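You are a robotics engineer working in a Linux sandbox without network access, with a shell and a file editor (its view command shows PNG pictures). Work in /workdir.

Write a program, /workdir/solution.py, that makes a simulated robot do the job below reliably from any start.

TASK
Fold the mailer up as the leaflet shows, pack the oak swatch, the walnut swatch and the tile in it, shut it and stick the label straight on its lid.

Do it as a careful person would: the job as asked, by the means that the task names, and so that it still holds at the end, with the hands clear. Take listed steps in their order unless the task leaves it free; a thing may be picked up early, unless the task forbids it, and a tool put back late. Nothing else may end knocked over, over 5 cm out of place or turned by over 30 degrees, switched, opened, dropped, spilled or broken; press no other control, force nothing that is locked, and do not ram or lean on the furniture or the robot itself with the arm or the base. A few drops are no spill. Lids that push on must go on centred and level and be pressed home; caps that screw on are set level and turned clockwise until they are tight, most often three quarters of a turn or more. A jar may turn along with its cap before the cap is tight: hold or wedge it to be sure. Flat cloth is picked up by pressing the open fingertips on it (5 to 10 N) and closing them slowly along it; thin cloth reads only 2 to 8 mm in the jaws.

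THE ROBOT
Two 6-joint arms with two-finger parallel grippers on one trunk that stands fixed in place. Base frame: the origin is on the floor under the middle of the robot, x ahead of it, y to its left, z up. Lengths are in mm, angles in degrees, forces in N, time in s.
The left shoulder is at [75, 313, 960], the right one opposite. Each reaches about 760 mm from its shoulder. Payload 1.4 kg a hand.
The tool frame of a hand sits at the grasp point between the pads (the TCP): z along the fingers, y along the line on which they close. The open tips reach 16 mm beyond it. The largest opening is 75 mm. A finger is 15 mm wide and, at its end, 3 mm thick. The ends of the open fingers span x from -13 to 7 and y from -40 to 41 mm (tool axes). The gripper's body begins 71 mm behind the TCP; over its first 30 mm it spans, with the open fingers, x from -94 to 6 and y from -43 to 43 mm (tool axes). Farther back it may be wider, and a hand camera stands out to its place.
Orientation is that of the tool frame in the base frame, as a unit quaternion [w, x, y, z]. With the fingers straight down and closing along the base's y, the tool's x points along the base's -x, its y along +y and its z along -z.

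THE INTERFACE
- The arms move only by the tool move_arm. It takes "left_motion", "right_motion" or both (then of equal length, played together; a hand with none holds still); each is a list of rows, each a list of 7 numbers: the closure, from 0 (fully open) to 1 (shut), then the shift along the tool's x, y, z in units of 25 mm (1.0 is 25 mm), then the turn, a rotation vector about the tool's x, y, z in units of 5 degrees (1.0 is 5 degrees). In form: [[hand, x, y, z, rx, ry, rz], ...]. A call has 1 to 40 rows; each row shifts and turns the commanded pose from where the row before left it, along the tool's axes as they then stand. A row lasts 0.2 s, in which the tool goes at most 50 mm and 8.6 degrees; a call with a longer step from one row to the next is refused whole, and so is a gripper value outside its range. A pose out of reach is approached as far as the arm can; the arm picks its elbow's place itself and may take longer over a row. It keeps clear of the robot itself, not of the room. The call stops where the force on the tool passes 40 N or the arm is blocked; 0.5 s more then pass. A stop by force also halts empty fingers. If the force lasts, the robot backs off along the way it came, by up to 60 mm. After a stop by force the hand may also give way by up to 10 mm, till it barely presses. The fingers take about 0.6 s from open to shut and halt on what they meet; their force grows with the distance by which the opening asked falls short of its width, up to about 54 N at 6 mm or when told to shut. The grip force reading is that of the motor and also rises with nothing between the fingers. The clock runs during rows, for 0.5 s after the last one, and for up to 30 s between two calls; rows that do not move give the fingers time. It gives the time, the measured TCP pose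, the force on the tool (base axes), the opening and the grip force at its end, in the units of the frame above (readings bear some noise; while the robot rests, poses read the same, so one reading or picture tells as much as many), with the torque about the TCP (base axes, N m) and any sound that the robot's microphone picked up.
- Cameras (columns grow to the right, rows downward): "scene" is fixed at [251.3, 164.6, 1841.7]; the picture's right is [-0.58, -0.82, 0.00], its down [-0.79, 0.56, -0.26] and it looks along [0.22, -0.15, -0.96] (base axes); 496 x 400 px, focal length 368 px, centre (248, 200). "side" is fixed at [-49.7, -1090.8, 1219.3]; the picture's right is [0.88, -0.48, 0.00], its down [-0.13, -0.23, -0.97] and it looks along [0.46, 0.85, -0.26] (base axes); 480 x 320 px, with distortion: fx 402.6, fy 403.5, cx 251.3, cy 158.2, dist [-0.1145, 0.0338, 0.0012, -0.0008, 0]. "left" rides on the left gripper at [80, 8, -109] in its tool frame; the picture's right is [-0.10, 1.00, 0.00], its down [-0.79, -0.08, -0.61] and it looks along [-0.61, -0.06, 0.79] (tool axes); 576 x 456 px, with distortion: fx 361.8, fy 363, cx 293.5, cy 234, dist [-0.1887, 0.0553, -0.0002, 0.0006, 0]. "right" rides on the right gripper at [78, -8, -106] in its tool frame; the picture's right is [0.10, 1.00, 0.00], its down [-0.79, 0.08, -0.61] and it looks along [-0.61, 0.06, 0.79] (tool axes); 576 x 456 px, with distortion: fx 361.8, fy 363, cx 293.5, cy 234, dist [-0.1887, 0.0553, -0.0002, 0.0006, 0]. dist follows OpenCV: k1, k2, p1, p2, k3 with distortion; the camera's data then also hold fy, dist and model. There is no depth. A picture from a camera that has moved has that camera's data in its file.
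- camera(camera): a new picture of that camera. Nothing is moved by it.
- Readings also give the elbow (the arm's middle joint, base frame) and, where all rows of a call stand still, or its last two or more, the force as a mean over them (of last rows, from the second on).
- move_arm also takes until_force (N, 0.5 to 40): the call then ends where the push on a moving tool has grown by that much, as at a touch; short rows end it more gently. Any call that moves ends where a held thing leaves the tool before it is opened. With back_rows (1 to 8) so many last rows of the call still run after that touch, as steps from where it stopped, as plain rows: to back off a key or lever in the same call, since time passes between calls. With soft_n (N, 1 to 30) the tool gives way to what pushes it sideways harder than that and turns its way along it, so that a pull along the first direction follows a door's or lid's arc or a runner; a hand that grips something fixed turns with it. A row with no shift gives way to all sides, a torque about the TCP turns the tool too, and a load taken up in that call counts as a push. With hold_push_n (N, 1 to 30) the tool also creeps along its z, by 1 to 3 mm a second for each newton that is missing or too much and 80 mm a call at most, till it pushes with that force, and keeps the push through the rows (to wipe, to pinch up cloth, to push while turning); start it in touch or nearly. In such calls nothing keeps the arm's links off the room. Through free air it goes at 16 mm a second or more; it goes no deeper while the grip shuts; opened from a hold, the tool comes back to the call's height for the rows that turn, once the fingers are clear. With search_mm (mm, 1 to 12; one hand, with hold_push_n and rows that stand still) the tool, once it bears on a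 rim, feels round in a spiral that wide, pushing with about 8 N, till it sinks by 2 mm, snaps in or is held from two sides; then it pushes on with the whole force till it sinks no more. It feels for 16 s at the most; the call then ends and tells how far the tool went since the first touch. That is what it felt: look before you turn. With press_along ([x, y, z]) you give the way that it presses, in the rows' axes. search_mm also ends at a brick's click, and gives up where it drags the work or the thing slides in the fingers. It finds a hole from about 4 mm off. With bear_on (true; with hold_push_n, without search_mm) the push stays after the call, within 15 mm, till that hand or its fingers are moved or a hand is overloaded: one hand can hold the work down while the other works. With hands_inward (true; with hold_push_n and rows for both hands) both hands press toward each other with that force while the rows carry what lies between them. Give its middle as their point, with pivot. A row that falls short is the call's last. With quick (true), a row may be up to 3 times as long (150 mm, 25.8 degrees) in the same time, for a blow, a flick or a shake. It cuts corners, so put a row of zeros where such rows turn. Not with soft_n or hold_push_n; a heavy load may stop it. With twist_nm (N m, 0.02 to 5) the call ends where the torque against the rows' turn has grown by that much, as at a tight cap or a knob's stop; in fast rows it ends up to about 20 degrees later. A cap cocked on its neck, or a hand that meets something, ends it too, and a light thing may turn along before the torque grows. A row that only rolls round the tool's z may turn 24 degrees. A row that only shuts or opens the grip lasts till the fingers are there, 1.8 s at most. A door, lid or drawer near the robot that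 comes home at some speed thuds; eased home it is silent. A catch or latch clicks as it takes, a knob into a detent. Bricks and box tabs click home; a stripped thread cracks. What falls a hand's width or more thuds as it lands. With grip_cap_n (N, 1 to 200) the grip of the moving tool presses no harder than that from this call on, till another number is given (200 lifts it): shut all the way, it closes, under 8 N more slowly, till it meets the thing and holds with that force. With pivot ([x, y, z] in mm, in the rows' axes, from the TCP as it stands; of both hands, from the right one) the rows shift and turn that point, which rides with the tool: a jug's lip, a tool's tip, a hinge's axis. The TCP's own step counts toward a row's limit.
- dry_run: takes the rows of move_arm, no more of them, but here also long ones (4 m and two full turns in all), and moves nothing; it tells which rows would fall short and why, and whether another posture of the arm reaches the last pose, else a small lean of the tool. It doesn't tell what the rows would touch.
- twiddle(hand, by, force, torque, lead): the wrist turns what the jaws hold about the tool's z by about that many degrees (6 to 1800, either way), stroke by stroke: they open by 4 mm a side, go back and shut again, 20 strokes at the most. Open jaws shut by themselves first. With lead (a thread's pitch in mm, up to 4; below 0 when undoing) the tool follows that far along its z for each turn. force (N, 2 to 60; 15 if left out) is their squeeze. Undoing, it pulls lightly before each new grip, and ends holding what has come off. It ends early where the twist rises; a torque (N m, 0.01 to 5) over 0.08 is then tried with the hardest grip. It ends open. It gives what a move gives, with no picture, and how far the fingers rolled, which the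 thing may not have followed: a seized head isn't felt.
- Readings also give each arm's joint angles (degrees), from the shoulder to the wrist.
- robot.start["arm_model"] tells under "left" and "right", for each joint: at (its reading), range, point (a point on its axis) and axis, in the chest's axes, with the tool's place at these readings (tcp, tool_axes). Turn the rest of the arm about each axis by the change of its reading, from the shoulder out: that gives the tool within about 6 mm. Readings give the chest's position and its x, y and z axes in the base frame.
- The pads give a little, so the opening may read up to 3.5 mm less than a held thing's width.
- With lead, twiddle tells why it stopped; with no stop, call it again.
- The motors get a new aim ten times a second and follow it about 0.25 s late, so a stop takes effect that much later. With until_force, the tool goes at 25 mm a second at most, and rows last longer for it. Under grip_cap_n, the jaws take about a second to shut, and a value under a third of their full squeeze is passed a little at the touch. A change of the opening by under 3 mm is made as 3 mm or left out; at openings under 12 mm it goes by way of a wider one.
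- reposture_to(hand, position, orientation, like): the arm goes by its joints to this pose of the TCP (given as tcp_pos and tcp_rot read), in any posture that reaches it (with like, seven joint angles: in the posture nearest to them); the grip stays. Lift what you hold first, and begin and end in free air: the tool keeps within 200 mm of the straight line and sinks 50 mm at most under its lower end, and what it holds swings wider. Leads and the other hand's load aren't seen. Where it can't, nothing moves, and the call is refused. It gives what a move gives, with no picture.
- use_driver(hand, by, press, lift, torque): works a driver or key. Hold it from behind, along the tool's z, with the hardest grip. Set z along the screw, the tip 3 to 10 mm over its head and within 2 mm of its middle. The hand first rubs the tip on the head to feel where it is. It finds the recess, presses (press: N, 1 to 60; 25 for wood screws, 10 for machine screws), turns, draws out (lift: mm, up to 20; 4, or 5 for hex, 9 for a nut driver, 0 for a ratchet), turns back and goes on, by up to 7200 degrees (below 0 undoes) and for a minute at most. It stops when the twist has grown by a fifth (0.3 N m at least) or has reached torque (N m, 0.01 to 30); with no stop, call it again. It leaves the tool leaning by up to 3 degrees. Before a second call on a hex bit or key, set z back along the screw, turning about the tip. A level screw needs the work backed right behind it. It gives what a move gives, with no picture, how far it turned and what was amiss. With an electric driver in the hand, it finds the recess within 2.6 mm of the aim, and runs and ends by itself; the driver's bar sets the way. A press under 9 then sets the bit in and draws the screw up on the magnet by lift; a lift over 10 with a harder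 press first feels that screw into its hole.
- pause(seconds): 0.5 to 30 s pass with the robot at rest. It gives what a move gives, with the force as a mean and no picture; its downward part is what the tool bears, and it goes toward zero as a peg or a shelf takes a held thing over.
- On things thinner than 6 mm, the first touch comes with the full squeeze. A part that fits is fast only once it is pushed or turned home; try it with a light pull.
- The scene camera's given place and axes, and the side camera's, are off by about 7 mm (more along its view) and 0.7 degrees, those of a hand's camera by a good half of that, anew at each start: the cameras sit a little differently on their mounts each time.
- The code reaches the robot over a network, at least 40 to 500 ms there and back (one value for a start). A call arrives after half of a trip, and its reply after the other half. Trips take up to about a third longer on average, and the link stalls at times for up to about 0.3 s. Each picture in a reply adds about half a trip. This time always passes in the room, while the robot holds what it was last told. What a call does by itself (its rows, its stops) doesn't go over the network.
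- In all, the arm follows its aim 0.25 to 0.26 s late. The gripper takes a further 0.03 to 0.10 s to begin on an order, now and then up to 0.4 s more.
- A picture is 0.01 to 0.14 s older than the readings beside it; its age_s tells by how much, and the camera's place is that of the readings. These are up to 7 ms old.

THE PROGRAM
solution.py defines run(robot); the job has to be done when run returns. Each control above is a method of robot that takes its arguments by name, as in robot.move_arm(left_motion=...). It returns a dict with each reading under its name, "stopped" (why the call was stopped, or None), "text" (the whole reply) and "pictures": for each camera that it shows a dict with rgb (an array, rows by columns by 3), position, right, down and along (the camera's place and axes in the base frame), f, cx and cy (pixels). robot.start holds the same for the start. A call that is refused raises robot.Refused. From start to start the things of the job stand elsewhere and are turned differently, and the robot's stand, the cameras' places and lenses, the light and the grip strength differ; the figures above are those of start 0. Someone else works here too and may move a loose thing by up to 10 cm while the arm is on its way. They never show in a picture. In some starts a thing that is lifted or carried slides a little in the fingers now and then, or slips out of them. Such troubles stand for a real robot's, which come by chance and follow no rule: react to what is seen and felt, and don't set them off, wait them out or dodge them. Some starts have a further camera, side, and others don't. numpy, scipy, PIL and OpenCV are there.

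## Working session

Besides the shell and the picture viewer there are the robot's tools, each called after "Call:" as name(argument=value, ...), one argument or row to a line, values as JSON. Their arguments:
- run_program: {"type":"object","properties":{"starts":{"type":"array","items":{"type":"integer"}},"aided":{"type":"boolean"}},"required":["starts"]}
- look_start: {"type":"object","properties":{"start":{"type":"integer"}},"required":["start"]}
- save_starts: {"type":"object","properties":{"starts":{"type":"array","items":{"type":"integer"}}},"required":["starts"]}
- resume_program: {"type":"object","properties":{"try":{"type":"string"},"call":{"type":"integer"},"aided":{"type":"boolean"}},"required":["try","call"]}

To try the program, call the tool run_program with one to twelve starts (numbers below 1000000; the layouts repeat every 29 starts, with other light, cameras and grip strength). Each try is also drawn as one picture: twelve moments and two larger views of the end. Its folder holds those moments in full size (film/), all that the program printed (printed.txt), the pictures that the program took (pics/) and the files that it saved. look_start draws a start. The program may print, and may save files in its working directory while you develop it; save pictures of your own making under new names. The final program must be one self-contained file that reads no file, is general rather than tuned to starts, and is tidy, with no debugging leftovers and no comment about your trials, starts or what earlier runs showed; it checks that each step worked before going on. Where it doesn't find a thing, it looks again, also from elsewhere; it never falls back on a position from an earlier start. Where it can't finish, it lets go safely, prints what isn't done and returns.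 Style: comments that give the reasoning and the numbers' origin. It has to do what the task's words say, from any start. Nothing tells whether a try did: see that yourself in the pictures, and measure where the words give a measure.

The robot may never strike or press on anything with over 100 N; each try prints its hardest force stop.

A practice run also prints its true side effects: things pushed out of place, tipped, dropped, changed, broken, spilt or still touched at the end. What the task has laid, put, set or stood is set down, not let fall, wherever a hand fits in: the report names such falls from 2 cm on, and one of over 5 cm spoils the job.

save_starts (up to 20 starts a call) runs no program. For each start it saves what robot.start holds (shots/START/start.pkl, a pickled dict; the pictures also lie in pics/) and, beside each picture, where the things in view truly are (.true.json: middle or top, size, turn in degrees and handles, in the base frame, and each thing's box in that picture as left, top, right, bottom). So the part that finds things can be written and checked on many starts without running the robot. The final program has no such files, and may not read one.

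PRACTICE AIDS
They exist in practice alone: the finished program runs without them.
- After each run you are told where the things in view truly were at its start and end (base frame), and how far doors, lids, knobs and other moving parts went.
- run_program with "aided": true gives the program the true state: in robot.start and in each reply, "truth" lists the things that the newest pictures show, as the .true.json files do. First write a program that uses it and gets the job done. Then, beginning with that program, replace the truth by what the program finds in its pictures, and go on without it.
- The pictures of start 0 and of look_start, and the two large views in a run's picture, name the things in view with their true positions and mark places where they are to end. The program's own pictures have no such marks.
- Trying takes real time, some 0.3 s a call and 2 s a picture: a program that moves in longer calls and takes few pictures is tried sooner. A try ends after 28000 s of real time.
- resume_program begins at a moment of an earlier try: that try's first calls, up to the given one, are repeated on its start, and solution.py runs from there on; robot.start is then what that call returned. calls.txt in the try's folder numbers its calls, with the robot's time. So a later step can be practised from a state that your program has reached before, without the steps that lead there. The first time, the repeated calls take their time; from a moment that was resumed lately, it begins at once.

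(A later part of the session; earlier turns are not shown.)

View /workdir/v/a.png

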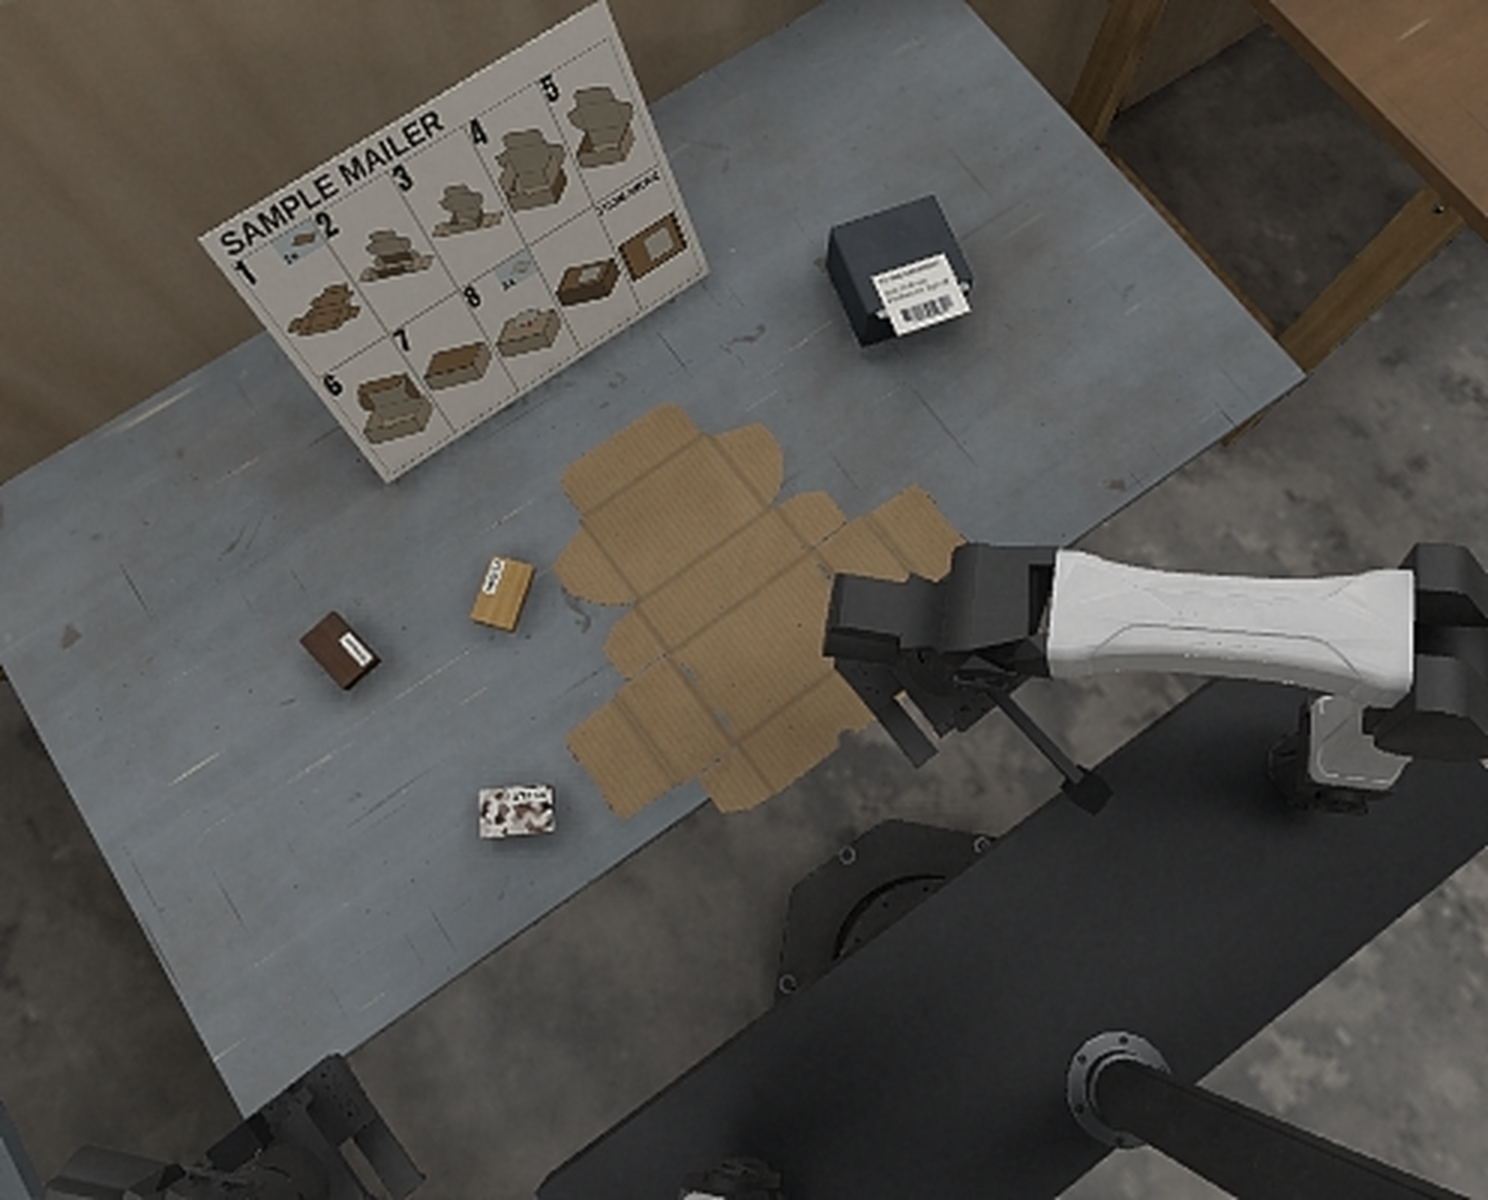

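View /workdir/v/b.png

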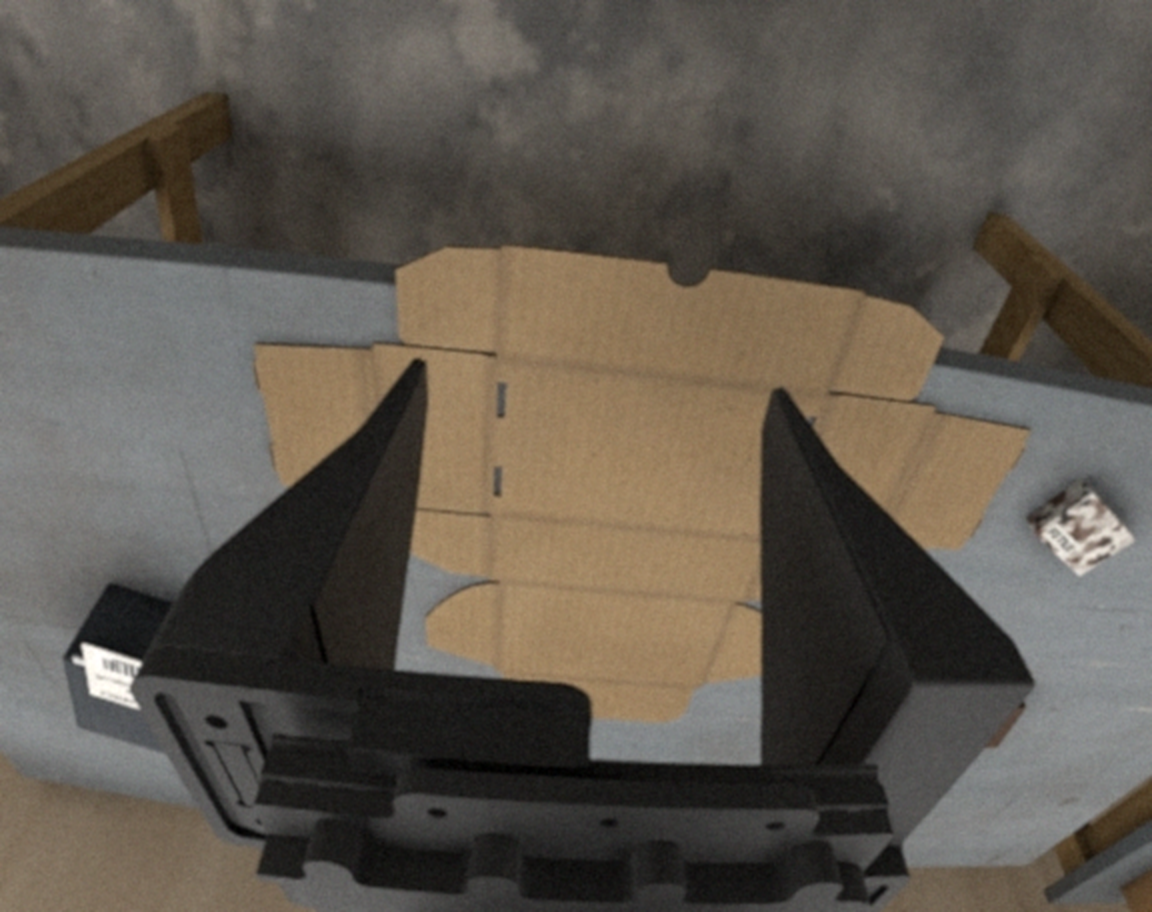

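```bash
cd /workdir; python3 -c "
from PIL import Image, ImageDraw
for k in range(4):
  M=Image.new('RGB',(496*3,400*3))
  for i in range(9):
    s=k*9+i
    if s>28: break
    im=Image.open('shots/%d/pics/000_scene.png'%s).convert('RGB'); ImageDraw.Draw(im).text((3,3),str(s)+str(im.size),fill=(255,255,0))
    M.paste(im,(i%3*496,i//3*400))
  M.save('v/m%d.png'%k)
import json,pickle
for s in range(29):
    d=json.load(open('shots/%d/pics/000_scene.true.json'%(s)))
    T={x['name']:x for x in d['things']}
    st=pickle.load(open('shots/%d/start.pkl'%s,'rb'))
    print(s,[ (n[:6],T[n]['centre'],T[n]['yaw'],T[n]['size'] if n in('mailer','label','tile') else '') for n in ['mailer','oak swatch','walnut swatch','tile','label'] if n in T], list(st['pictures']), st['chest position'])
"
```

```text
0 [('mailer', [438.0, -3.0, 741.0], -88.0, [186.0, 113.0, 3.0]), ('oak sw', [640.0, 194.0, 748.0], 129.0, ''), ('walnut', [683.0, 360.0, 748.0], 10.0, ''), ('tile', [446.0, 298.0, 748.0], 61.0, [70.0, 45.0, 16.0]), ('label', [642.0, -330.0, 815.0], -105.0, [80.0, 70.0, 0.0])] ['scene', 'right', 'left', 'side'] [0.0, -0.1, 959.9]
1 [('mailer', [424.0, -99.0, 741.0], -68.0, [186.0, 113.0, 3.0]), ('oak sw', [461.0, 358.0, 748.0], -6.0, ''), ('walnut', [573.0, 182.0, 748.0], -166.0, ''), ('tile', [471.0, 241.0, 748.0], 11.0, [70.0, 45.0, 16.0]), ('label', [449.0, -402.0, 815.0], -83.0, [80.0, 70.0, 0.0])] ['scene', 'right', 'left', 'side'] [-0.1, 0.2, 959.8]
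2 [('mailer', [415.0, -8.0, 741.0], -42.0, [186.0, 113.0, 3.0]), ('oak sw', [325.0, 371.0, 748.0], -124.0, ''), ('walnut', [479.0, 374.0, 748.0], 68.0, ''), ('tile', [629.0, 421.0, 748.0], 128.0, [70.0, 45.0, 16.0]), ('label', [303.0, -319.0, 815.0], -69.0, [80.0, 70.0, 0.0])] ['scene', 'right', 'left', 'side'] [-0.1, -0.0, 960.0]
3 [('mailer', [475.0, 72.0, 741.0], -113.0, [186.0, 113.0, 3.0]), ('oak sw', [419.0, 481.0, 748.0], 9.0, ''), ('walnut', [462.0, 373.0, 748.0], 73.0, ''), ('tile', [657.0, 247.0, 748.0], -176.0, [70.0, 45.0, 16.0]), ('label', [528.0, -403.0, 815.0], -82.0, [80.0, 70.0, 0.0])] ['scene', 'right', 'left', 'side'] [-0.2, -0.0, 959.9]
4 [('mailer', [488.0, -71.0, 741.0], 48.0, [186.0, 113.0, 3.0]), ('oak sw', [540.0, 180.0, 748.0], -146.0, ''), ('walnut', [460.0, 264.0, 748.0], 175.0, ''), ('tile', [311.0, 367.0, 748.0], 3.0, [70.0, 45.0, 16.0]), ('label', [301.0, -338.0, 815.0], -86.0, [80.0, 70.0, 0.0])] ['scene', 'right', 'left', 'side'] [0.1, -0.0, 960.0]
5 [('mailer', [451.0, 137.0, 741.0], -77.0, [186.0, 113.0, 3.0]), ('oak sw', [485.0, 422.0, 748.0], 10.0, ''), ('walnut', [492.0, 577.0, 748.0], -60.0, ''), ('tile', [644.0, 392.0, 748.0], -66.0, [70.0, 45.0, 16.0]), ('label', [578.0, -208.0, 815.0], -95.0, [80.0, 70.0, 0.0])] ['scene', 'right', 'left', 'side'] [-0.1, -0.1, 959.9]
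6 [('mailer', [353.0, -87.0, 741.0], -90.0, [186.0, 113.0, 3.0]), ('oak sw', [472.0, 144.0, 748.0], 164.0, ''), ('walnut', [390.0, 321.0, 748.0], 22.0, ''), ('tile', [452.0, 429.0, 748.0], 110.0, [70.0, 45.0, 16.0]), ('label', [459.0, -435.0, 815.0], -99.0, [80.0, 70.0, 0.0])] ['scene', 'right', 'left', 'side'] [0.0, 0.1, 959.9]
7 [('mailer', [376.0, -58.0, 741.0], -121.0, [186.0, 113.0, 3.0]), ('oak sw', [353.0, 210.0, 748.0], 81.0, ''), ('walnut', [332.0, 355.0, 748.0], -31.0, ''), ('tile', [530.0, 293.0, 748.0], 12.0, [70.0, 45.0, 16.0]), ('label', [475.0, -475.0, 815.0], -83.0, [80.0, 70.0, 0.0])] ['scene', 'right', 'left', 'side'] [-0.1, 0.1, 959.9]
8 [('mailer', [418.0, -44.0, 741.0], 106.0, [186.0, 113.0, 3.0]), ('oak sw', [356.0, 430.0, 748.0], 83.0, ''), ('walnut', [443.0, 360.0, 748.0], -114.0, ''), ('tile', [631.0, 408.0, 748.0], 109.0, [70.0, 45.0, 16.0]), ('label', [540.0, -312.0, 815.0], -86.0, [80.0, 70.0, 0.0])] ['scene', 'right', 'left', 'side'] [-0.1, -0.0, 960.0]
9 [('mailer', [488.0, -27.0, 741.0], -120.0, [186.0, 113.0, 3.0]), ('oak sw', [575.0, 254.0, 748.0], 124.0, ''), ('walnut', [573.0, 358.0, 748.0], 172.0, ''), ('tile', [481.0, 295.0, 748.0], -107.0, [70.0, 45.0, 16.0]), ('label', [529.0, -373.0, 815.0], -91.0, [80.0, 70.0, 0.0])] ['scene', 'right', 'left', 'side'] [-0.0, -0.0, 959.8]
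10 [('mailer', [475.0, -44.0, 741.0], -124.0, [186.0, 113.0, 3.0]), ('oak sw', [687.0, 202.0, 748.0], 2.0, ''), ('walnut', [526.0, 241.0, 748.0], 177.0, ''), ('tile', [435.0, 189.0, 748.0], -83.0, [70.0, 45.0, 16.0]), ('label', [541.0, -441.0, 815.0], -106.0, [80.0, 70.0, 0.0])] ['scene', 'right', 'left', 'side'] [-0.1, -0.1, 959.9]
11 [('mailer', [397.0, -58.0, 741.0], -65.0, [186.0, 113.0, 3.0]), ('oak sw', [281.0, 397.0, 748.0], 9.0, ''), ('walnut', [418.0, 168.0, 748.0], 130.0, ''), ('tile', [325.0, 249.0, 748.0], 89.0, [70.0, 45.0, 16.0]), ('label', [475.0, -320.0, 815.0], -110.0, [80.0, 70.0, 0.0])] ['scene', 'right', 'left', 'side'] [-0.1, 0.1, 960.1]
12 [('mailer', [493.0, 40.0, 741.0], 1.0, [186.0, 113.0, 3.0]), ('oak sw', [464.0, 446.0, 748.0], -60.0, ''), ('walnut', [648.0, 288.0, 748.0], 157.0, ''), ('tile', [624.0, 455.0, 748.0], -147.0, [70.0, 45.0, 16.0]), ('label', [414.0, -345.0, 815.0], -112.0, [80.0, 70.0, 0.0])] ['scene', 'right', 'left', 'side'] [-0.0, -0.1, 960.2]
13 [('mailer', [452.0, 55.0, 741.0], -94.0, [186.0, 113.0, 3.0]), ('oak sw', [575.0, 270.0, 748.0], 112.0, ''), ('walnut', [538.0, 493.0, 748.0], -152.0, ''), ('tile', [711.0, 278.0, 748.0], -43.0, [70.0, 45.0, 16.0]), ('label', [460.0, -346.0, 815.0], -114.0, [80.0, 70.0, 0.0])] ['scene', 'right', 'left', 'side'] [-0.0, 0.0, 959.9]
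14 [('mailer', [390.0, 67.0, 741.0], -92.0, [186.0, 113.0, 3.0]), ('oak sw', [427.0, 479.0, 748.0], 147.0, ''), ('walnut', [499.0, 364.0, 748.0], -135.0, ''), ('tile', [622.0, 300.0, 748.0], 101.0, [70.0, 45.0, 16.0]), ('label', [560.0, -291.0, 815.0], -89.0, [80.0, 70.0, 0.0])] ['scene', 'right', 'left', 'side'] [-0.1, -0.1, 959.9]
15 [('mailer', [371.0, -40.0, 741.0], -61.0, [186.0, 113.0, 3.0]), ('oak sw', [418.0, 350.0, 748.0], 59.0, ''), ('walnut', [384.0, 219.0, 748.0], 112.0, ''), ('tile', [675.0, 314.0, 748.0], -98.0, [70.0, 45.0, 16.0]), ('label', [463.0, -406.0, 815.0], -91.0, [80.0, 70.0, 0.0])] ['scene', 'right', 'left', 'side'] [-0.0, -0.0, 960.0]
16 [('mailer', [474.0, 91.0, 741.0], 67.0, [186.0, 113.0, 3.0]), ('oak sw', [505.0, 415.0, 748.0], 153.0, ''), ('walnut', [369.0, 409.0, 748.0], -29.0, ''), ('tile', [648.0, 264.0, 748.0], 135.0, [70.0, 45.0, 16.0]), ('label', [511.0, -264.0, 815.0], -119.0, [80.0, 70.0, 0.0])] ['scene', 'right', 'left', 'side'] [0.3, 0.1, 959.9]
17 [('mailer', [515.0, 12.0, 741.0], 109.0, [186.0, 113.0, 3.0]), ('oak sw', [393.0, 437.0, 748.0], 100.0, ''), ('walnut', [396.0, 301.0, 748.0], 112.0, ''), ('tile', [514.0, 269.0, 748.0], -173.0, [70.0, 45.0, 16.0]), ('label', [392.0, -388.0, 815.0], -114.0, [80.0, 70.0, 0.0])] ['scene', 'right', 'left', 'side'] [-0.0, 0.2, 960.0]
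18 [('mailer', [403.0, 97.0, 741.0], -92.0, [186.0, 113.0, 3.0]), ('oak sw', [387.0, 402.0, 748.0], 39.0, ''), ('walnut', [523.0, 286.0, 748.0], 89.0, ''), ('tile', [630.0, 418.0, 748.0], 97.0, [70.0, 45.0, 16.0]), ('label', [402.0, -348.0, 815.0], -53.0, [80.0, 70.0, 0.0])] ['scene', 'right', 'left', 'side'] [-0.0, -0.0, 960.0]
19 [('mailer', [522.0, -180.0, 741.0], 116.0, [186.0, 113.0, 3.0]), ('oak sw', [438.0, 378.0, 748.0], 52.0, ''), ('walnut', [510.0, 253.0, 748.0], 30.0, ''), ('tile', [693.0, 138.0, 748.0], 113.0, [70.0, 45.0, 16.0]), ('label', [461.0, -503.0, 815.0], -106.0, [80.0, 70.0, 0.0])] ['scene', 'right', 'left', 'side'] [0.3, 0.0, 960.0]
20 [('mailer', [401.0, -29.0, 741.0], -94.0, [186.0, 113.0, 3.0]), ('oak sw', [449.0, 415.0, 748.0], 103.0, ''), ('walnut', [531.0, 188.0, 748.0], 163.0, ''), ('tile', [554.0, 315.0, 748.0], 1.0, [70.0, 45.0, 16.0]), ('label', [597.0, -406.0, 815.0], -77.0, [80.0, 70.0, 0.0])] ['scene', 'right', 'left', 'side'] [0.1, -0.3, 960.0]
21 [('mailer', [455.0, -24.0, 741.0], -65.0, [186.0, 113.0, 3.0]), ('oak sw', [634.0, 306.0, 748.0], -15.0, ''), ('walnut', [397.0, 325.0, 748.0], 115.0, ''), ('tile', [636.0, 400.0, 748.0], 28.0, [70.0, 45.0, 16.0]), ('label', [584.0, -357.0, 815.0], -106.0, [80.0, 70.0, 0.0])] ['scene', 'right', 'left', 'side'] [-0.3, 0.1, 960.0]
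22 [('mailer', [446.0, 17.0, 741.0], -92.0, [186.0, 113.0, 3.0]), ('oak sw', [395.0, 412.0, 748.0], 103.0, ''), ('walnut', [376.0, 301.0, 748.0], 10.0, ''), ('tile', [484.0, 297.0, 748.0], 77.0, [70.0, 45.0, 16.0]), ('label', [570.0, -349.0, 815.0], -77.0, [80.0, 70.0, 0.0])] ['scene', 'right', 'left', 'side'] [0.0, 0.1, 960.0]
23 [('mailer', [458.0, -124.0, 741.0], 7.0, [186.0, 113.0, 3.0]), ('oak sw', [354.0, 212.0, 748.0], 62.0, ''), ('walnut', [540.0, 224.0, 748.0], 103.0, ''), ('tile', [404.0, 331.0, 748.0], -85.0, [70.0, 45.0, 16.0]), ('label', [330.0, -382.0, 815.0], -90.0, [80.0, 70.0, 0.0])] ['scene', 'right', 'left', 'side'] [0.1, 0.0, 959.8]
24 [('mailer', [342.0, -80.0, 741.0], -49.0, [186.0, 113.0, 3.0]), ('oak sw', [268.0, 284.0, 748.0], -49.0, ''), ('walnut', [414.0, 423.0, 748.0], 169.0, ''), ('tile', [553.0, 198.0, 748.0], -3.0, [70.0, 45.0, 16.0]), ('label', [459.0, -377.0, 815.0], -92.0, [80.0, 70.0, 0.0])] ['scene', 'right', 'left', 'side'] [-0.2, -0.1, 960.1]
25 [('mailer', [403.0, 66.0, 741.0], -112.0, [186.0, 113.0, 3.0]), ('oak sw', [320.0, 369.0, 748.0], 15.0, ''), ('walnut', [493.0, 365.0, 748.0], -89.0, ''), ('tile', [608.0, 337.0, 748.0], 166.0, [70.0, 45.0, 16.0]), ('label', [382.0, -307.0, 815.0], -120.0, [80.0, 70.0, 0.0])] ['scene', 'right', 'left', 'side'] [0.0, 0.1, 960.1]
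26 [('mailer', [435.0, -36.0, 741.0], 161.0, [186.0, 113.0, 3.0]), ('oak sw', [289.0, 338.0, 748.0], 35.0, ''), ('walnut', [280.0, 242.0, 748.0], 52.0, ''), ('tile', [416.0, 237.0, 748.0], -6.0, [70.0, 45.0, 16.0]), ('label', [373.0, -480.0, 815.0], -90.0, [80.0, 70.0, 0.0])] ['scene', 'right', 'left', 'side'] [0.0, -0.0, 960.2]
27 [('mailer', [389.0, -92.0, 741.0], 65.0, [186.0, 113.0, 3.0]), ('oak sw', [415.0, 200.0, 748.0], -157.0, ''), ('walnut', [430.0, 313.0, 748.0], 47.0, ''), ('tile', [291.0, 223.0, 748.0], -26.0, [70.0, 45.0, 16.0]), ('label', [340.0, -345.0, 815.0], -119.0, [80.0, 70.0, 0.0])] ['scene', 'right', 'left', 'side'] [0.1, -0.0, 959.8]
28 [('mailer', [332.0, 24.0, 741.0], -87.0, [186.0, 113.0, 3.0]), ('oak sw', [568.0, 296.0, 748.0], 144.0, ''), ('walnut', [284.0, 295.0, 748.0], 113.0, ''), ('tile', [292.0, 408.0, 748.0], 107.0, [70.0, 45.0, 16.0]), ('label', [395.0, -359.0, 815.0], -64.0, [80.0, 70.0, 0.0])] ['scene', 'right', 'left', 'side'] [0.0, 0.0, 960.1]
```

View /workdir/v/m0.png

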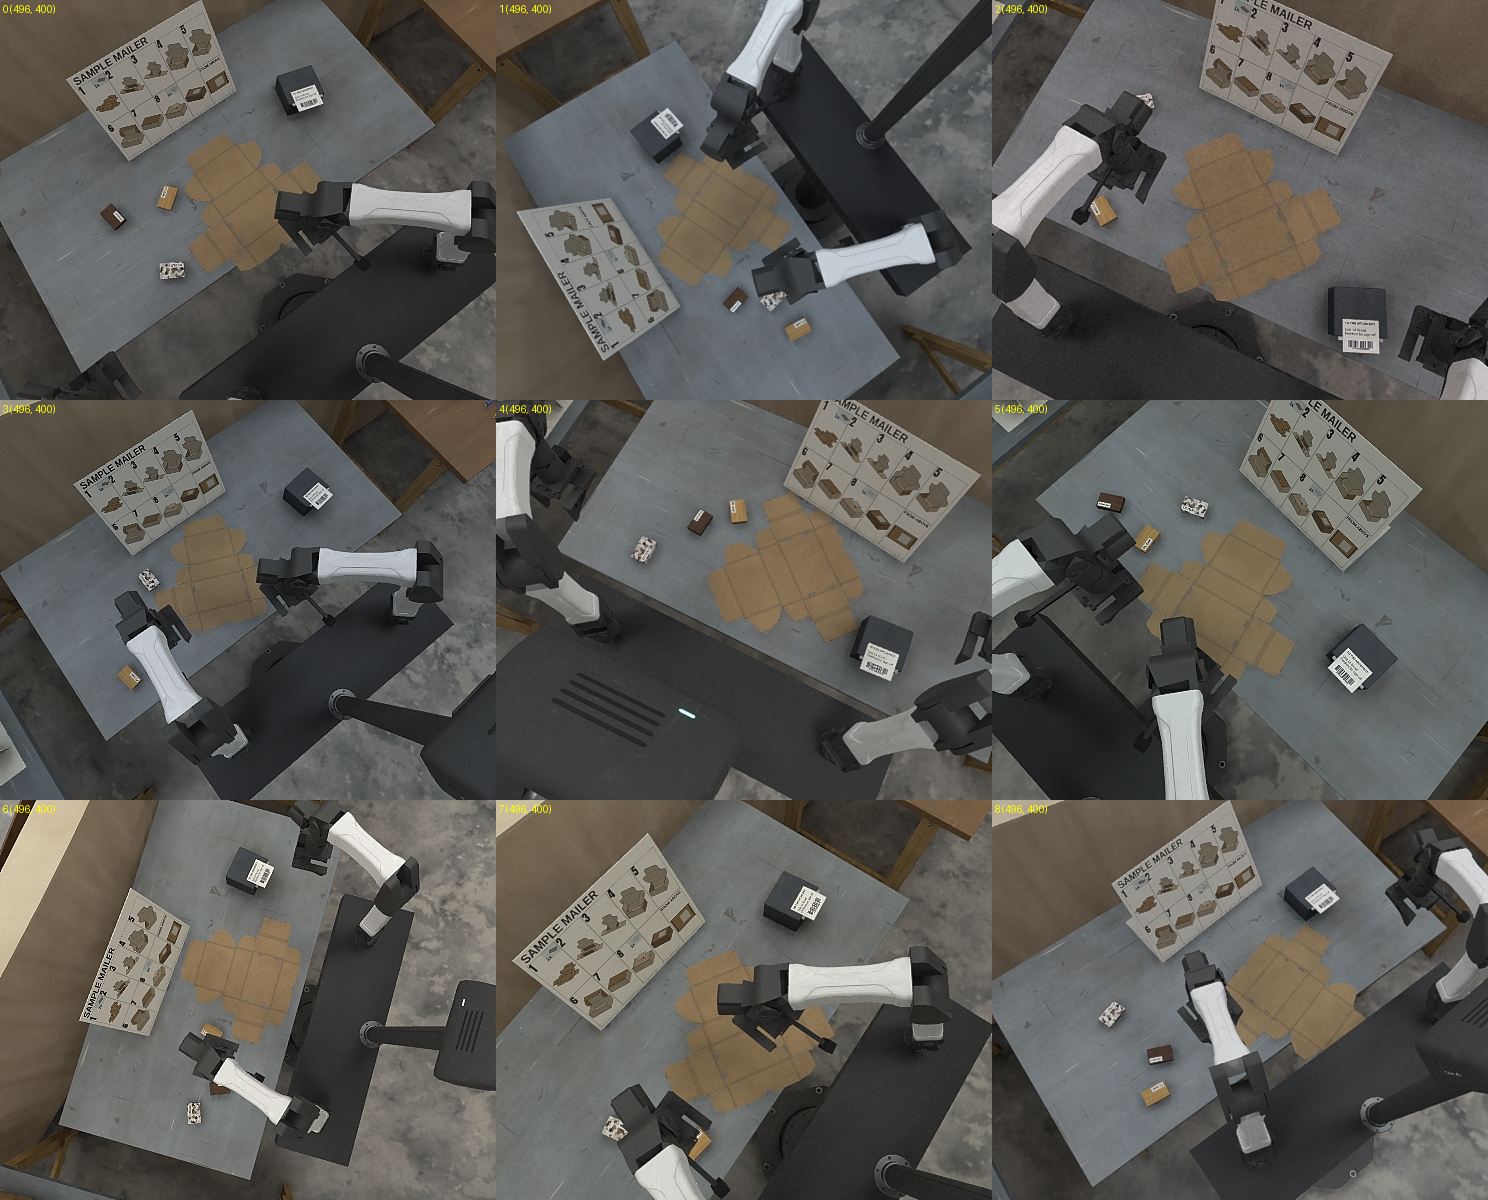

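View /workdir/v/m1.png

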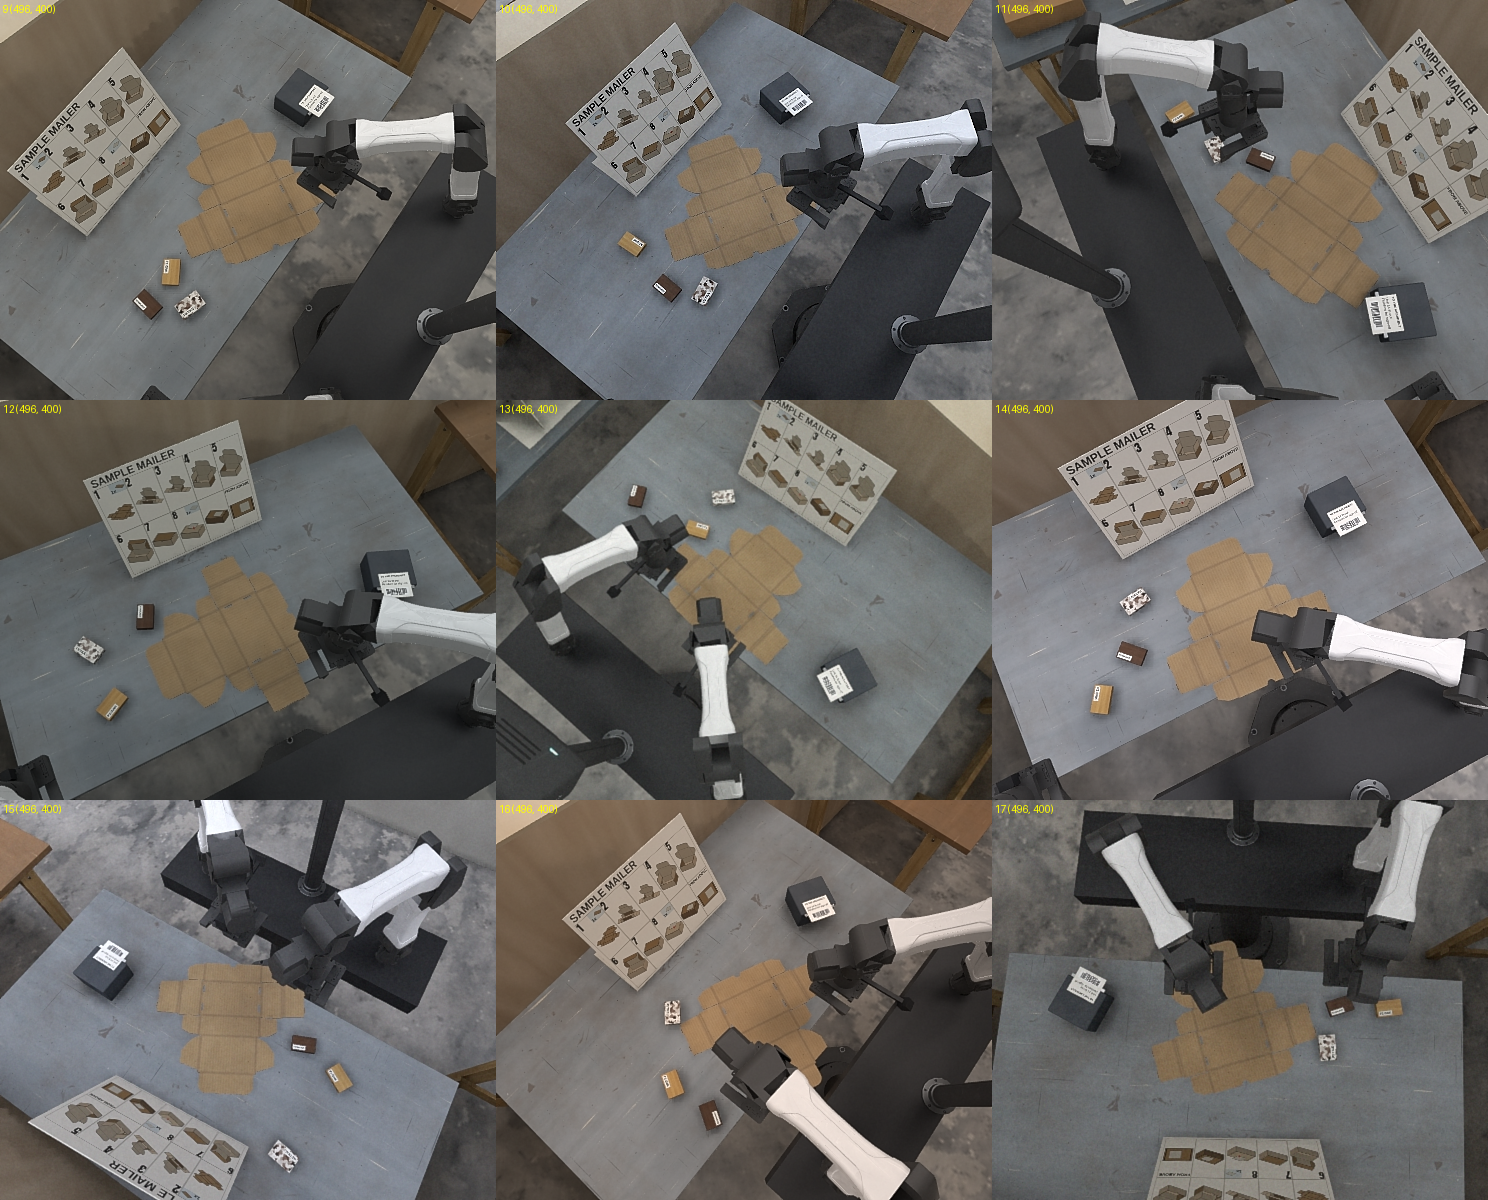

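View /workdir/v/m2.png

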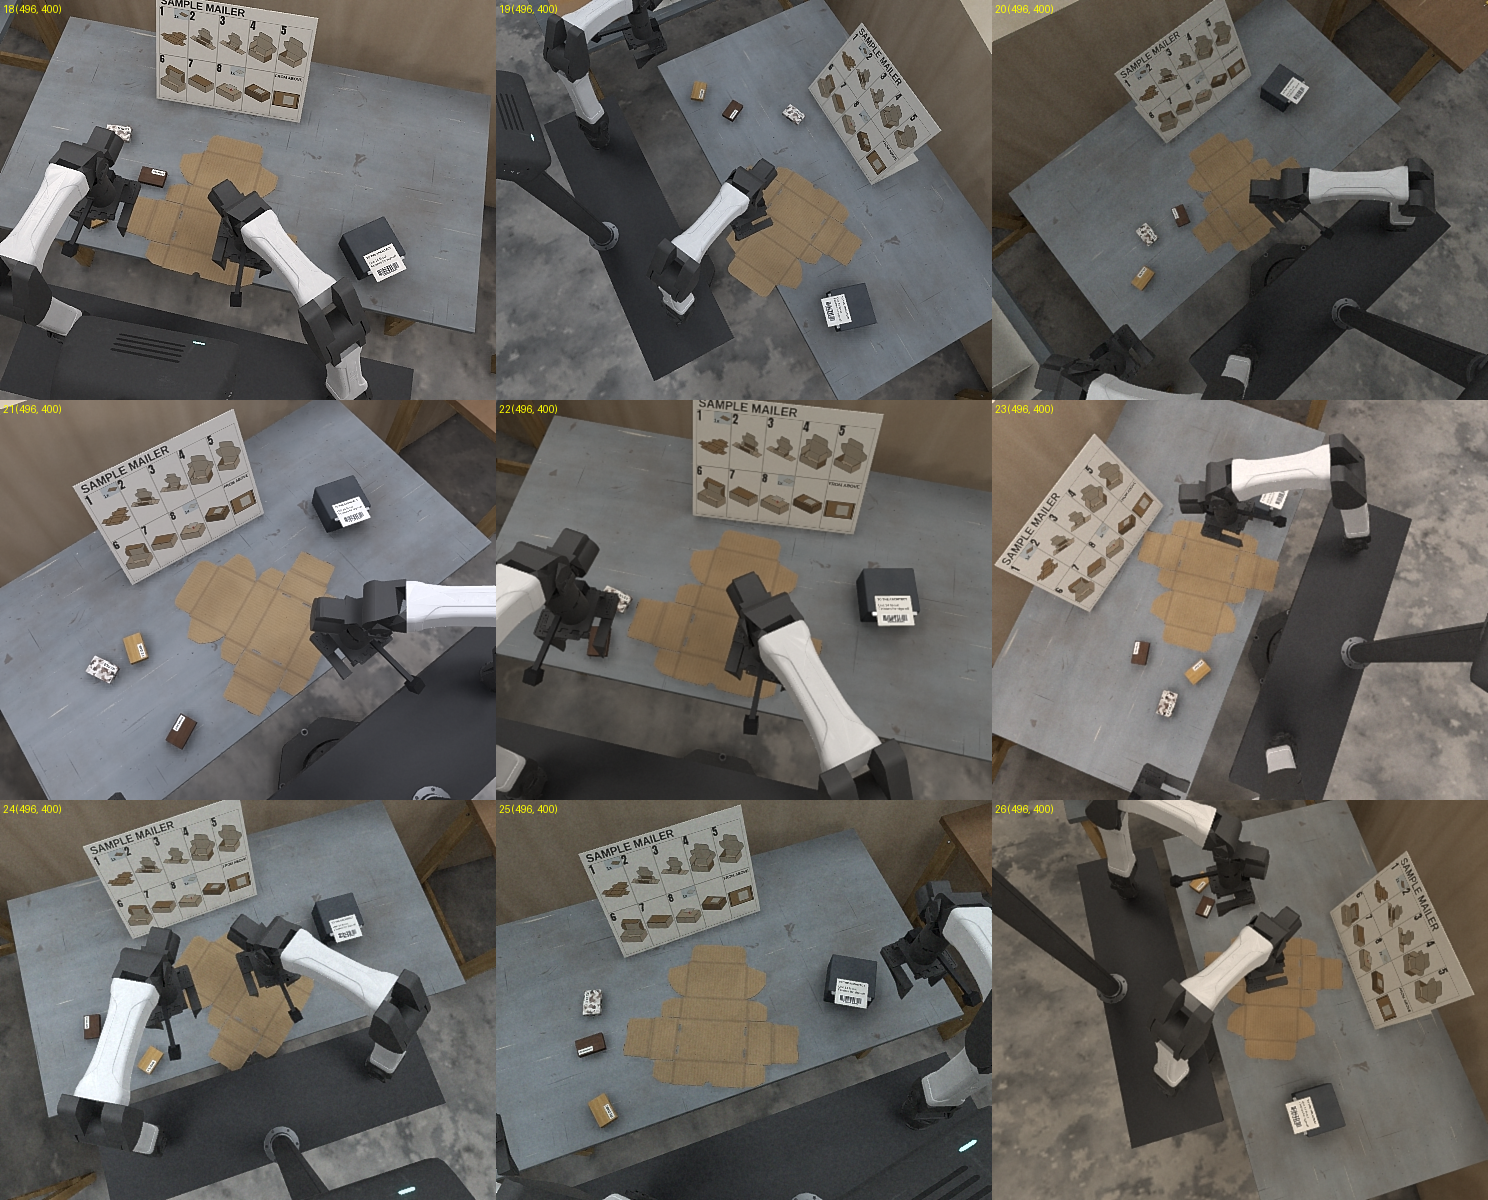

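```bash
cd /workdir; cat > kin.py <<'EOF'
import numpy as np, pickle
from scipy.spatial.transform import Rotation as Rot
np.set_printoptions(precision=2, suppress=True, linewidth=160)
for s in (0,5,11):
    d=pickle.load(open('shots/%d/start.pkl'%s,'rb'))
    for h in ('left','right'):
        m=d['arm_model'][h]
        # bring to zero config
        P=np.array(m['point'],float); A=np.array(m['axis'],float); at=np.array(m['at'])
        tcp=np.array(m['tcp']); T=np.array(m['tool_axes'])
        q=np.array([0,0,0,90,0,90,0.])
        for i in range(7):
            if i==2: continue
            R=Rot.from_rotvec(A[i]/np.linalg.norm(A[i])*np.radians(q[i]-at[i])).as_matrix()
            for j in range(i+1,7):
                P[j]=P[i]+R@(P[j]-P[i]); A[j]=R@A[j]
            tcp=P[i]+R@(tcp-P[i]); T=(R@T.T).T
        print(s,h); print(np.hstack([P,A])); print(tcp,T.ravel())
EOF
python3 kin.py; for s in 1 2 3 4; do cat shots/$s/pics/000_left.json; echo; cat shots/$s/pics/000_scene.json; echo; done; pip list 2>/dev/null | head -50
```

```text
0 left
[[ 60.   300.   -40.9    0.     0.    -1.  ]
 [ 80.01 299.99   0.    -0.     1.     0.  ]
 [ 80.01 299.99   0.     0.     0.     0.  ]
 [ 79.98 299.92 264.04  -0.     1.    -0.  ]
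 [324.96 300.03 324.07  -0.     1.    -0.  ]
 [398.97 300.05 363.58  -0.    -0.     1.  ]
 [434.27 300.02 324.06  -1.     0.    -0.  ]]
[565.29 300.05 280.08] [ 0.  0. -1.  0.  1.  0.  1. -0.  0.]
0 right
[[  60.   -300.    -40.9     0.      0.      1.  ]
 [  80.01 -299.99    0.      0.      1.      0.  ]
 [  80.01 -299.99    0.      0.      0.      0.  ]
 [  80.05 -299.94  263.96    0.      1.      0.  ]
 [ 324.99 -299.97  323.93    0.      1.      0.  ]
 [ 398.97 -300.03  363.5    -0.      0.     -1.  ]
 [ 434.29 -300.02  323.99    1.     -0.     -0.  ]]
[ 565.22 -300.1   279.97] [-0.  0. -1.  0.  1.  0.  1. -0. -0.]
5 left
[[ 60.   300.   -40.9    0.     0.    -1.  ]
 [ 80.   299.97   0.    -0.     1.     0.  ]
 [ 80.   299.97   0.     0.     0.     0.  ]
 [ 80.   299.96 264.    -0.     1.    -0.  ]
 [324.99 299.97 324.04  -0.     1.     0.  ]
 [399.01 299.97 363.5   -0.    -0.     1.  ]
 [434.29 300.02 324.06  -1.     0.    -0.  ]]
[565.35 300.03 280.04] [ 0.  0. -1.  0.  1.  0.  1. -0.  0.]
5 right
[[  60.   -300.    -40.9     0.      0.      1.  ]
 [  80.01 -299.94    0.     -0.      1.      0.  ]
 [  80.01 -299.94    0.      0.      0.      0.  ]
 [  80.02 -299.99  264.05   -0.      1.     -0.  ]
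 [ 324.97 -299.93  323.95   -0.      1.     -0.  ]
 [ 398.94 -299.96  363.5    -0.     -0.     -1.  ]
 [ 434.27 -299.97  324.04    1.      0.     -0.  ]]
[ 565.28 -300.01  279.97] [-0.  0. -1. -0.  1.  0.  1.  0. -0.]
11 left
[[ 60.   300.   -40.9    0.     0.    -1.  ]
 [ 79.99 300.01   0.     0.     1.     0.  ]
 [ 79.99 300.01   0.     0.     0.     0.  ]
 [ 80.04 299.98 263.97   0.     1.     0.  ]
 [325.01 299.97 324.05   0.     1.     0.  ]
 [399.03 299.98 363.58  -0.     0.     1.  ]
 [434.31 300.03 324.02  -1.     0.    -0.  ]]
[565.33 300.01 280.07] [ 0.  0. -1.  0.  1.  0.  1. -0.  0.]
11 right
[[  60.   -300.    -40.9     0.      0.      1.  ]
 [  80.06 -299.99   -0.      0.      1.      0.  ]
 [  80.06 -299.99   -0.      0.      0.      0.  ]
 [  80.04 -299.92  263.97    0.      1.      0.  ]
 [ 325.   -300.01  323.96    0.      1.      0.  ]
 [ 398.99 -300.03  363.47   -0.      0.     -1.  ]
 [ 434.31 -300.04  323.97    1.     -0.     -0.  ]]
[ 565.35 -300.02  279.94] [-0.  0. -1.  0.  1. -0.  1. -0. -0.]
{"position": [273.4, 187.5, 1063.1], "right": [0.0965, 0.9954, 0.0015], "down": [0.778, -0.0764, 0.6235], "along": [0.6207, -0.0591, -0.7818], "f": 361.8, "cx": 293.5, "cy": 234.0, "fy": 363.0, "dist": [-0.1887, 0.0553, -0.0002, 0.0006, 0], "model": "radial", "age_s": 0.043}
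{"position": [490.1, 103.6, 1821.3], "right": [-0.8334, 0.5527, 0.0], "down": [0.542, 0.8172, -0.1959], "along": [-0.1083, -0.1633, -0.9806], "f": 333.2, "cx": 248.0, "cy": 200.0, "age_s": 0.073}
{"position": [284.3, 274.1, 1063.3], "right": [0.096, 0.9953, -0.0016], "down": [0.7915, -0.0753, 0.6064], "along": [0.6035, -0.0595, -0.7951], "f": 361.8, "cx": 293.5, "cy": 234.0, "fy": 363.0, "dist": [-0.1887, 0.0553, -0.0002, 0.0006, 0], "model": "radial", "age_s": 0.081}
{"position": [245.0, -64.2, 1849.2], "right": [0.4059, -0.9139, 0.0], "down": [-0.8847, -0.393, -0.2508], "along": [0.2292, 0.1018, -0.968], "f": 443.0, "cx": 248.0, "cy": 200.0, "age_s": 0.082}
{"position": [287.6, 294.1, 1062.9], "right": [0.0966, 0.9953, -0.0022], "down": [0.7907, -0.0754, 0.6076], "along": [0.6045, -0.0604, -0.7943], "f": 361.8, "cx": 293.5, "cy": 234.0, "fy": 363.0, "dist": [-0.1887, 0.0553, -0.0002, 0.0006, 0], "model": "radial", "age_s": 0.037}
{"position": [199.6, 180.7, 1856.3], "right": [-0.6027, -0.7979, 0.0], "down": [-0.7784, 0.588, -0.2198], "along": [0.1754, -0.1325, -0.9755], "f": 328.1, "cx": 248.0, "cy": 200.0, "age_s": 0.038}
{"position": [165.8, 484.4, 1124.0], "right": [0.0966, 0.9951, 0.0196], "down": [0.7857, -0.0884, 0.6122], "along": [0.6109, -0.0437, -0.7904], "f": 361.8, "cx": 293.5, "cy": 234.0, "fy": 363.0, "dist": [-0.1887, 0.0553, -0.0002, 0.0006, 0], "model": "radial", "age_s": 0.046}
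{"position": [61.5, -69.6, 1830.7], "right": [0.4432, -0.8964, 0.0], "down": [-0.8691, -0.4297, -0.2451], "along": [0.2198, 0.1086, -0.9695], "f": 401.4, "cx": 248.0, "cy": 200.0, "age_s": 0.049}
```

```bash
cd /workdir; cat > lib0.py <<'EOF'
import time, pickle, json
import numpy as np, cv2
from scipy.spatial.transform import Rotation as Rot
np.set_printoptions(precision=1, suppress=True, linewidth=170)
HANDS=('left','right')
def unit(v):
    v=np.asarray(v,float); return v/np.linalg.norm(v)
def rot(axis,deg): return Rot.from_rotvec(unit(axis)*np.radians(deg)).as_matrix()
def q2R(q): return Rot.from_quat([q[1],q[2],q[3],q[0]]).as_matrix()
def R2q(R):
    x,y,z,w=Rot.from_matrix(R).as_quat(); return [w,x,y,z]
def rv(R): return np.degrees(Rot.from_matrix(R).as_rotvec())
X,Y,Z=np.eye(3)
DOWN=np.diag([-1.,1,-1])
def frame(z,y):
    z=unit(z); y=unit(np.asarray(y,float)-z*np.dot(y,z)); return np.column_stack([np.cross(y,z),y,z])
def rays(cam,px):
    px=np.asarray(px,float).reshape(-1,2)
    K=np.array([[cam['f'],0,cam['cx']],[0,cam.get('fy',cam['f']),cam['cy']],[0,0,1]])
    n=cv2.undistortPointsIter(px[:,None],K,np.asarray(cam.get('dist',np.zeros(5)),float),None,None,(3,30,1e-9))[:,0]
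    return n[:,:1]*cam['right']+n[:,1:]*cam['down']+cam['along']
def onplane(cam,px,z):
    d=rays(cam,px); p=np.asarray(cam['position']); return p+d*((z-p[2])/d[:,2:])
def project(cam,P):
    P=np.asarray(P,float).reshape(-1,3)-cam['position']
    z=P@cam['along']; x=P@cam['right']/z; y=P@cam['down']/z
    k1,k2,p1,p2,k3=cam.get('dist',np.zeros(5)); r=x*x+y*y; s=1+r*(k1+r*(k2+r*k3))
    u=x*s+2*p1*x*y+p2*(r+2*x*x); v=y*s+p1*(r+2*y*y)+2*p2*x*y
    return np.column_stack([u*cam['f']+cam['cx'],v*cam.get('fy',cam['f'])+cam['cy']])
class Bot:
    def __init__(s,robot):
        s.r=robot; s.last=robot.start; s.log=[]
        s.cmd={h:s.pose(h) for h in HANDS}
        s.grip={h:float(np.clip(1-s.last[h+'_opening']/75,0,1)) for h in HANDS}
    def pose(s,h): return np.array(s.last[h+'_tcp_pos'],float),q2R(s.last[h+'_tcp_rot'])
    def force(s,h): return np.array(s.last[h+'_ft_force'],float)
    def send(s,paths,**kw):
        a={}
        for h,path in paths.items():
            p,R=s.cmd[h]; rows=[]
            for (p1,R1,g) in path:
                rows.append([float(g),*map(float,R.T@(p1-p)/25),*map(float,rv(R.T@R1)/5)]); p,R=p1,R1
            a[h+'_motion']=rows; s.cmd[h]=(p,R); s.grip[h]=g
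        s.last=s.r.move_arm(**a,**kw); return s.last
    def go(s,step=40,turn=8,n=1,rest=0,kw={},**goals):
        for h,g in goals.items():
            p,R=s.cmd[h]
            n=max(n,int(np.ceil(np.linalg.norm(np.array(g[0])-p)/step)),int(np.ceil(np.linalg.norm(rv(R.T@g[1]))/turn)))
        paths={}
        for h,g in goals.items():
            p,R=s.cmd[h]; w=rv(R.T@g[1]); gr=g[2] if len(g)>2 else s.grip[h]
            paths[h]=[(p+(np.array(g[0])-p)*min(1,k/n),R@Rot.from_rotvec(np.radians(w)*min(1,k/n)).as_matrix(),gr) for k in range(1,n+1+rest)]
        for i in range(0,n+rest,40):
            s.send({h:v[i:i+40] for h,v in paths.items()},**kw)
        return s.last
    def show(s,tag=''):
        for h in HANDS:
            p,R=s.pose(h); c,C=s.cmd[h]
            print(tag,h,'t',s.last['t'],'p',p,'err',p-c,'rerr',rv(R@C.T),'F',s.force(h),'open',s.last[h+'_opening'],'q',np.array(s.last[h+'_joint angles'])[[0,1,3,4,5,6]],s.last['stopped'])
EOF
cat > e1.py <<'EOF'
def run(robot):
    b=Bot(robot)
    print(list(robot.start.keys()))
    r=b.go(left=([330,330,950],DOWN),right=([330,-330,950],DOWN)); b.show('a'); print(r['text']); print(list(r.keys()), list(r['pictures']))
    for i in range(3):
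        r=b.go(left=([330,330,950],DOWN),right=([330,-330,950],DOWN)); b.show('still')
    r=robot.camera(camera='scene'); print(r['text'], list(r.keys()))
    # leaflet
    for y in (130,30,-70):
      for z in (900,820):
        R=rot(Y,-5)@DOWN
        r=b.go(right=([620,y,z],R,0)); b.show('leaf')
        robot.camera(camera='right')
    r=b.go(right=([450,-100,950],DOWN,0))
    # blank from above
    for x,y in ((400,0),(500,0),(600,0)):
        r=b.go(right=([x,y,900],rot(Y,37)@DOWN,0)); b.show('blank')
        robot.camera(camera='right')
    r=b.go(right=([400,-250,900],DOWN,0))
    r=b.go(right=([520,-320,880],rot(Y,-20)@DOWN,0)); robot.camera(camera='right')
    r=b.go(right=([480,-320,830],rot(Y,-30)@DOWN,0)); robot.camera(camera='right')
    robot.camera(camera='side')
EOF
cat lib0.py e1.py > solution.py
python3 -c "
from lib0 import *
d=pickle.load(open('shots/0/start.pkl','rb'))
print(onplane(d['pictures']['scene'],[(129,160),(236,91),(435,126),(81,372),(0,215)],740))
"
```

```text
[[ 825.7  224.6  740. ]
 [ 833.  -196.5  740. ]
 [ 349.8 -656.2  740. ]
 [ 362.4  648.2  740. ]
 [ 897.8  639.2  740. ]]
```

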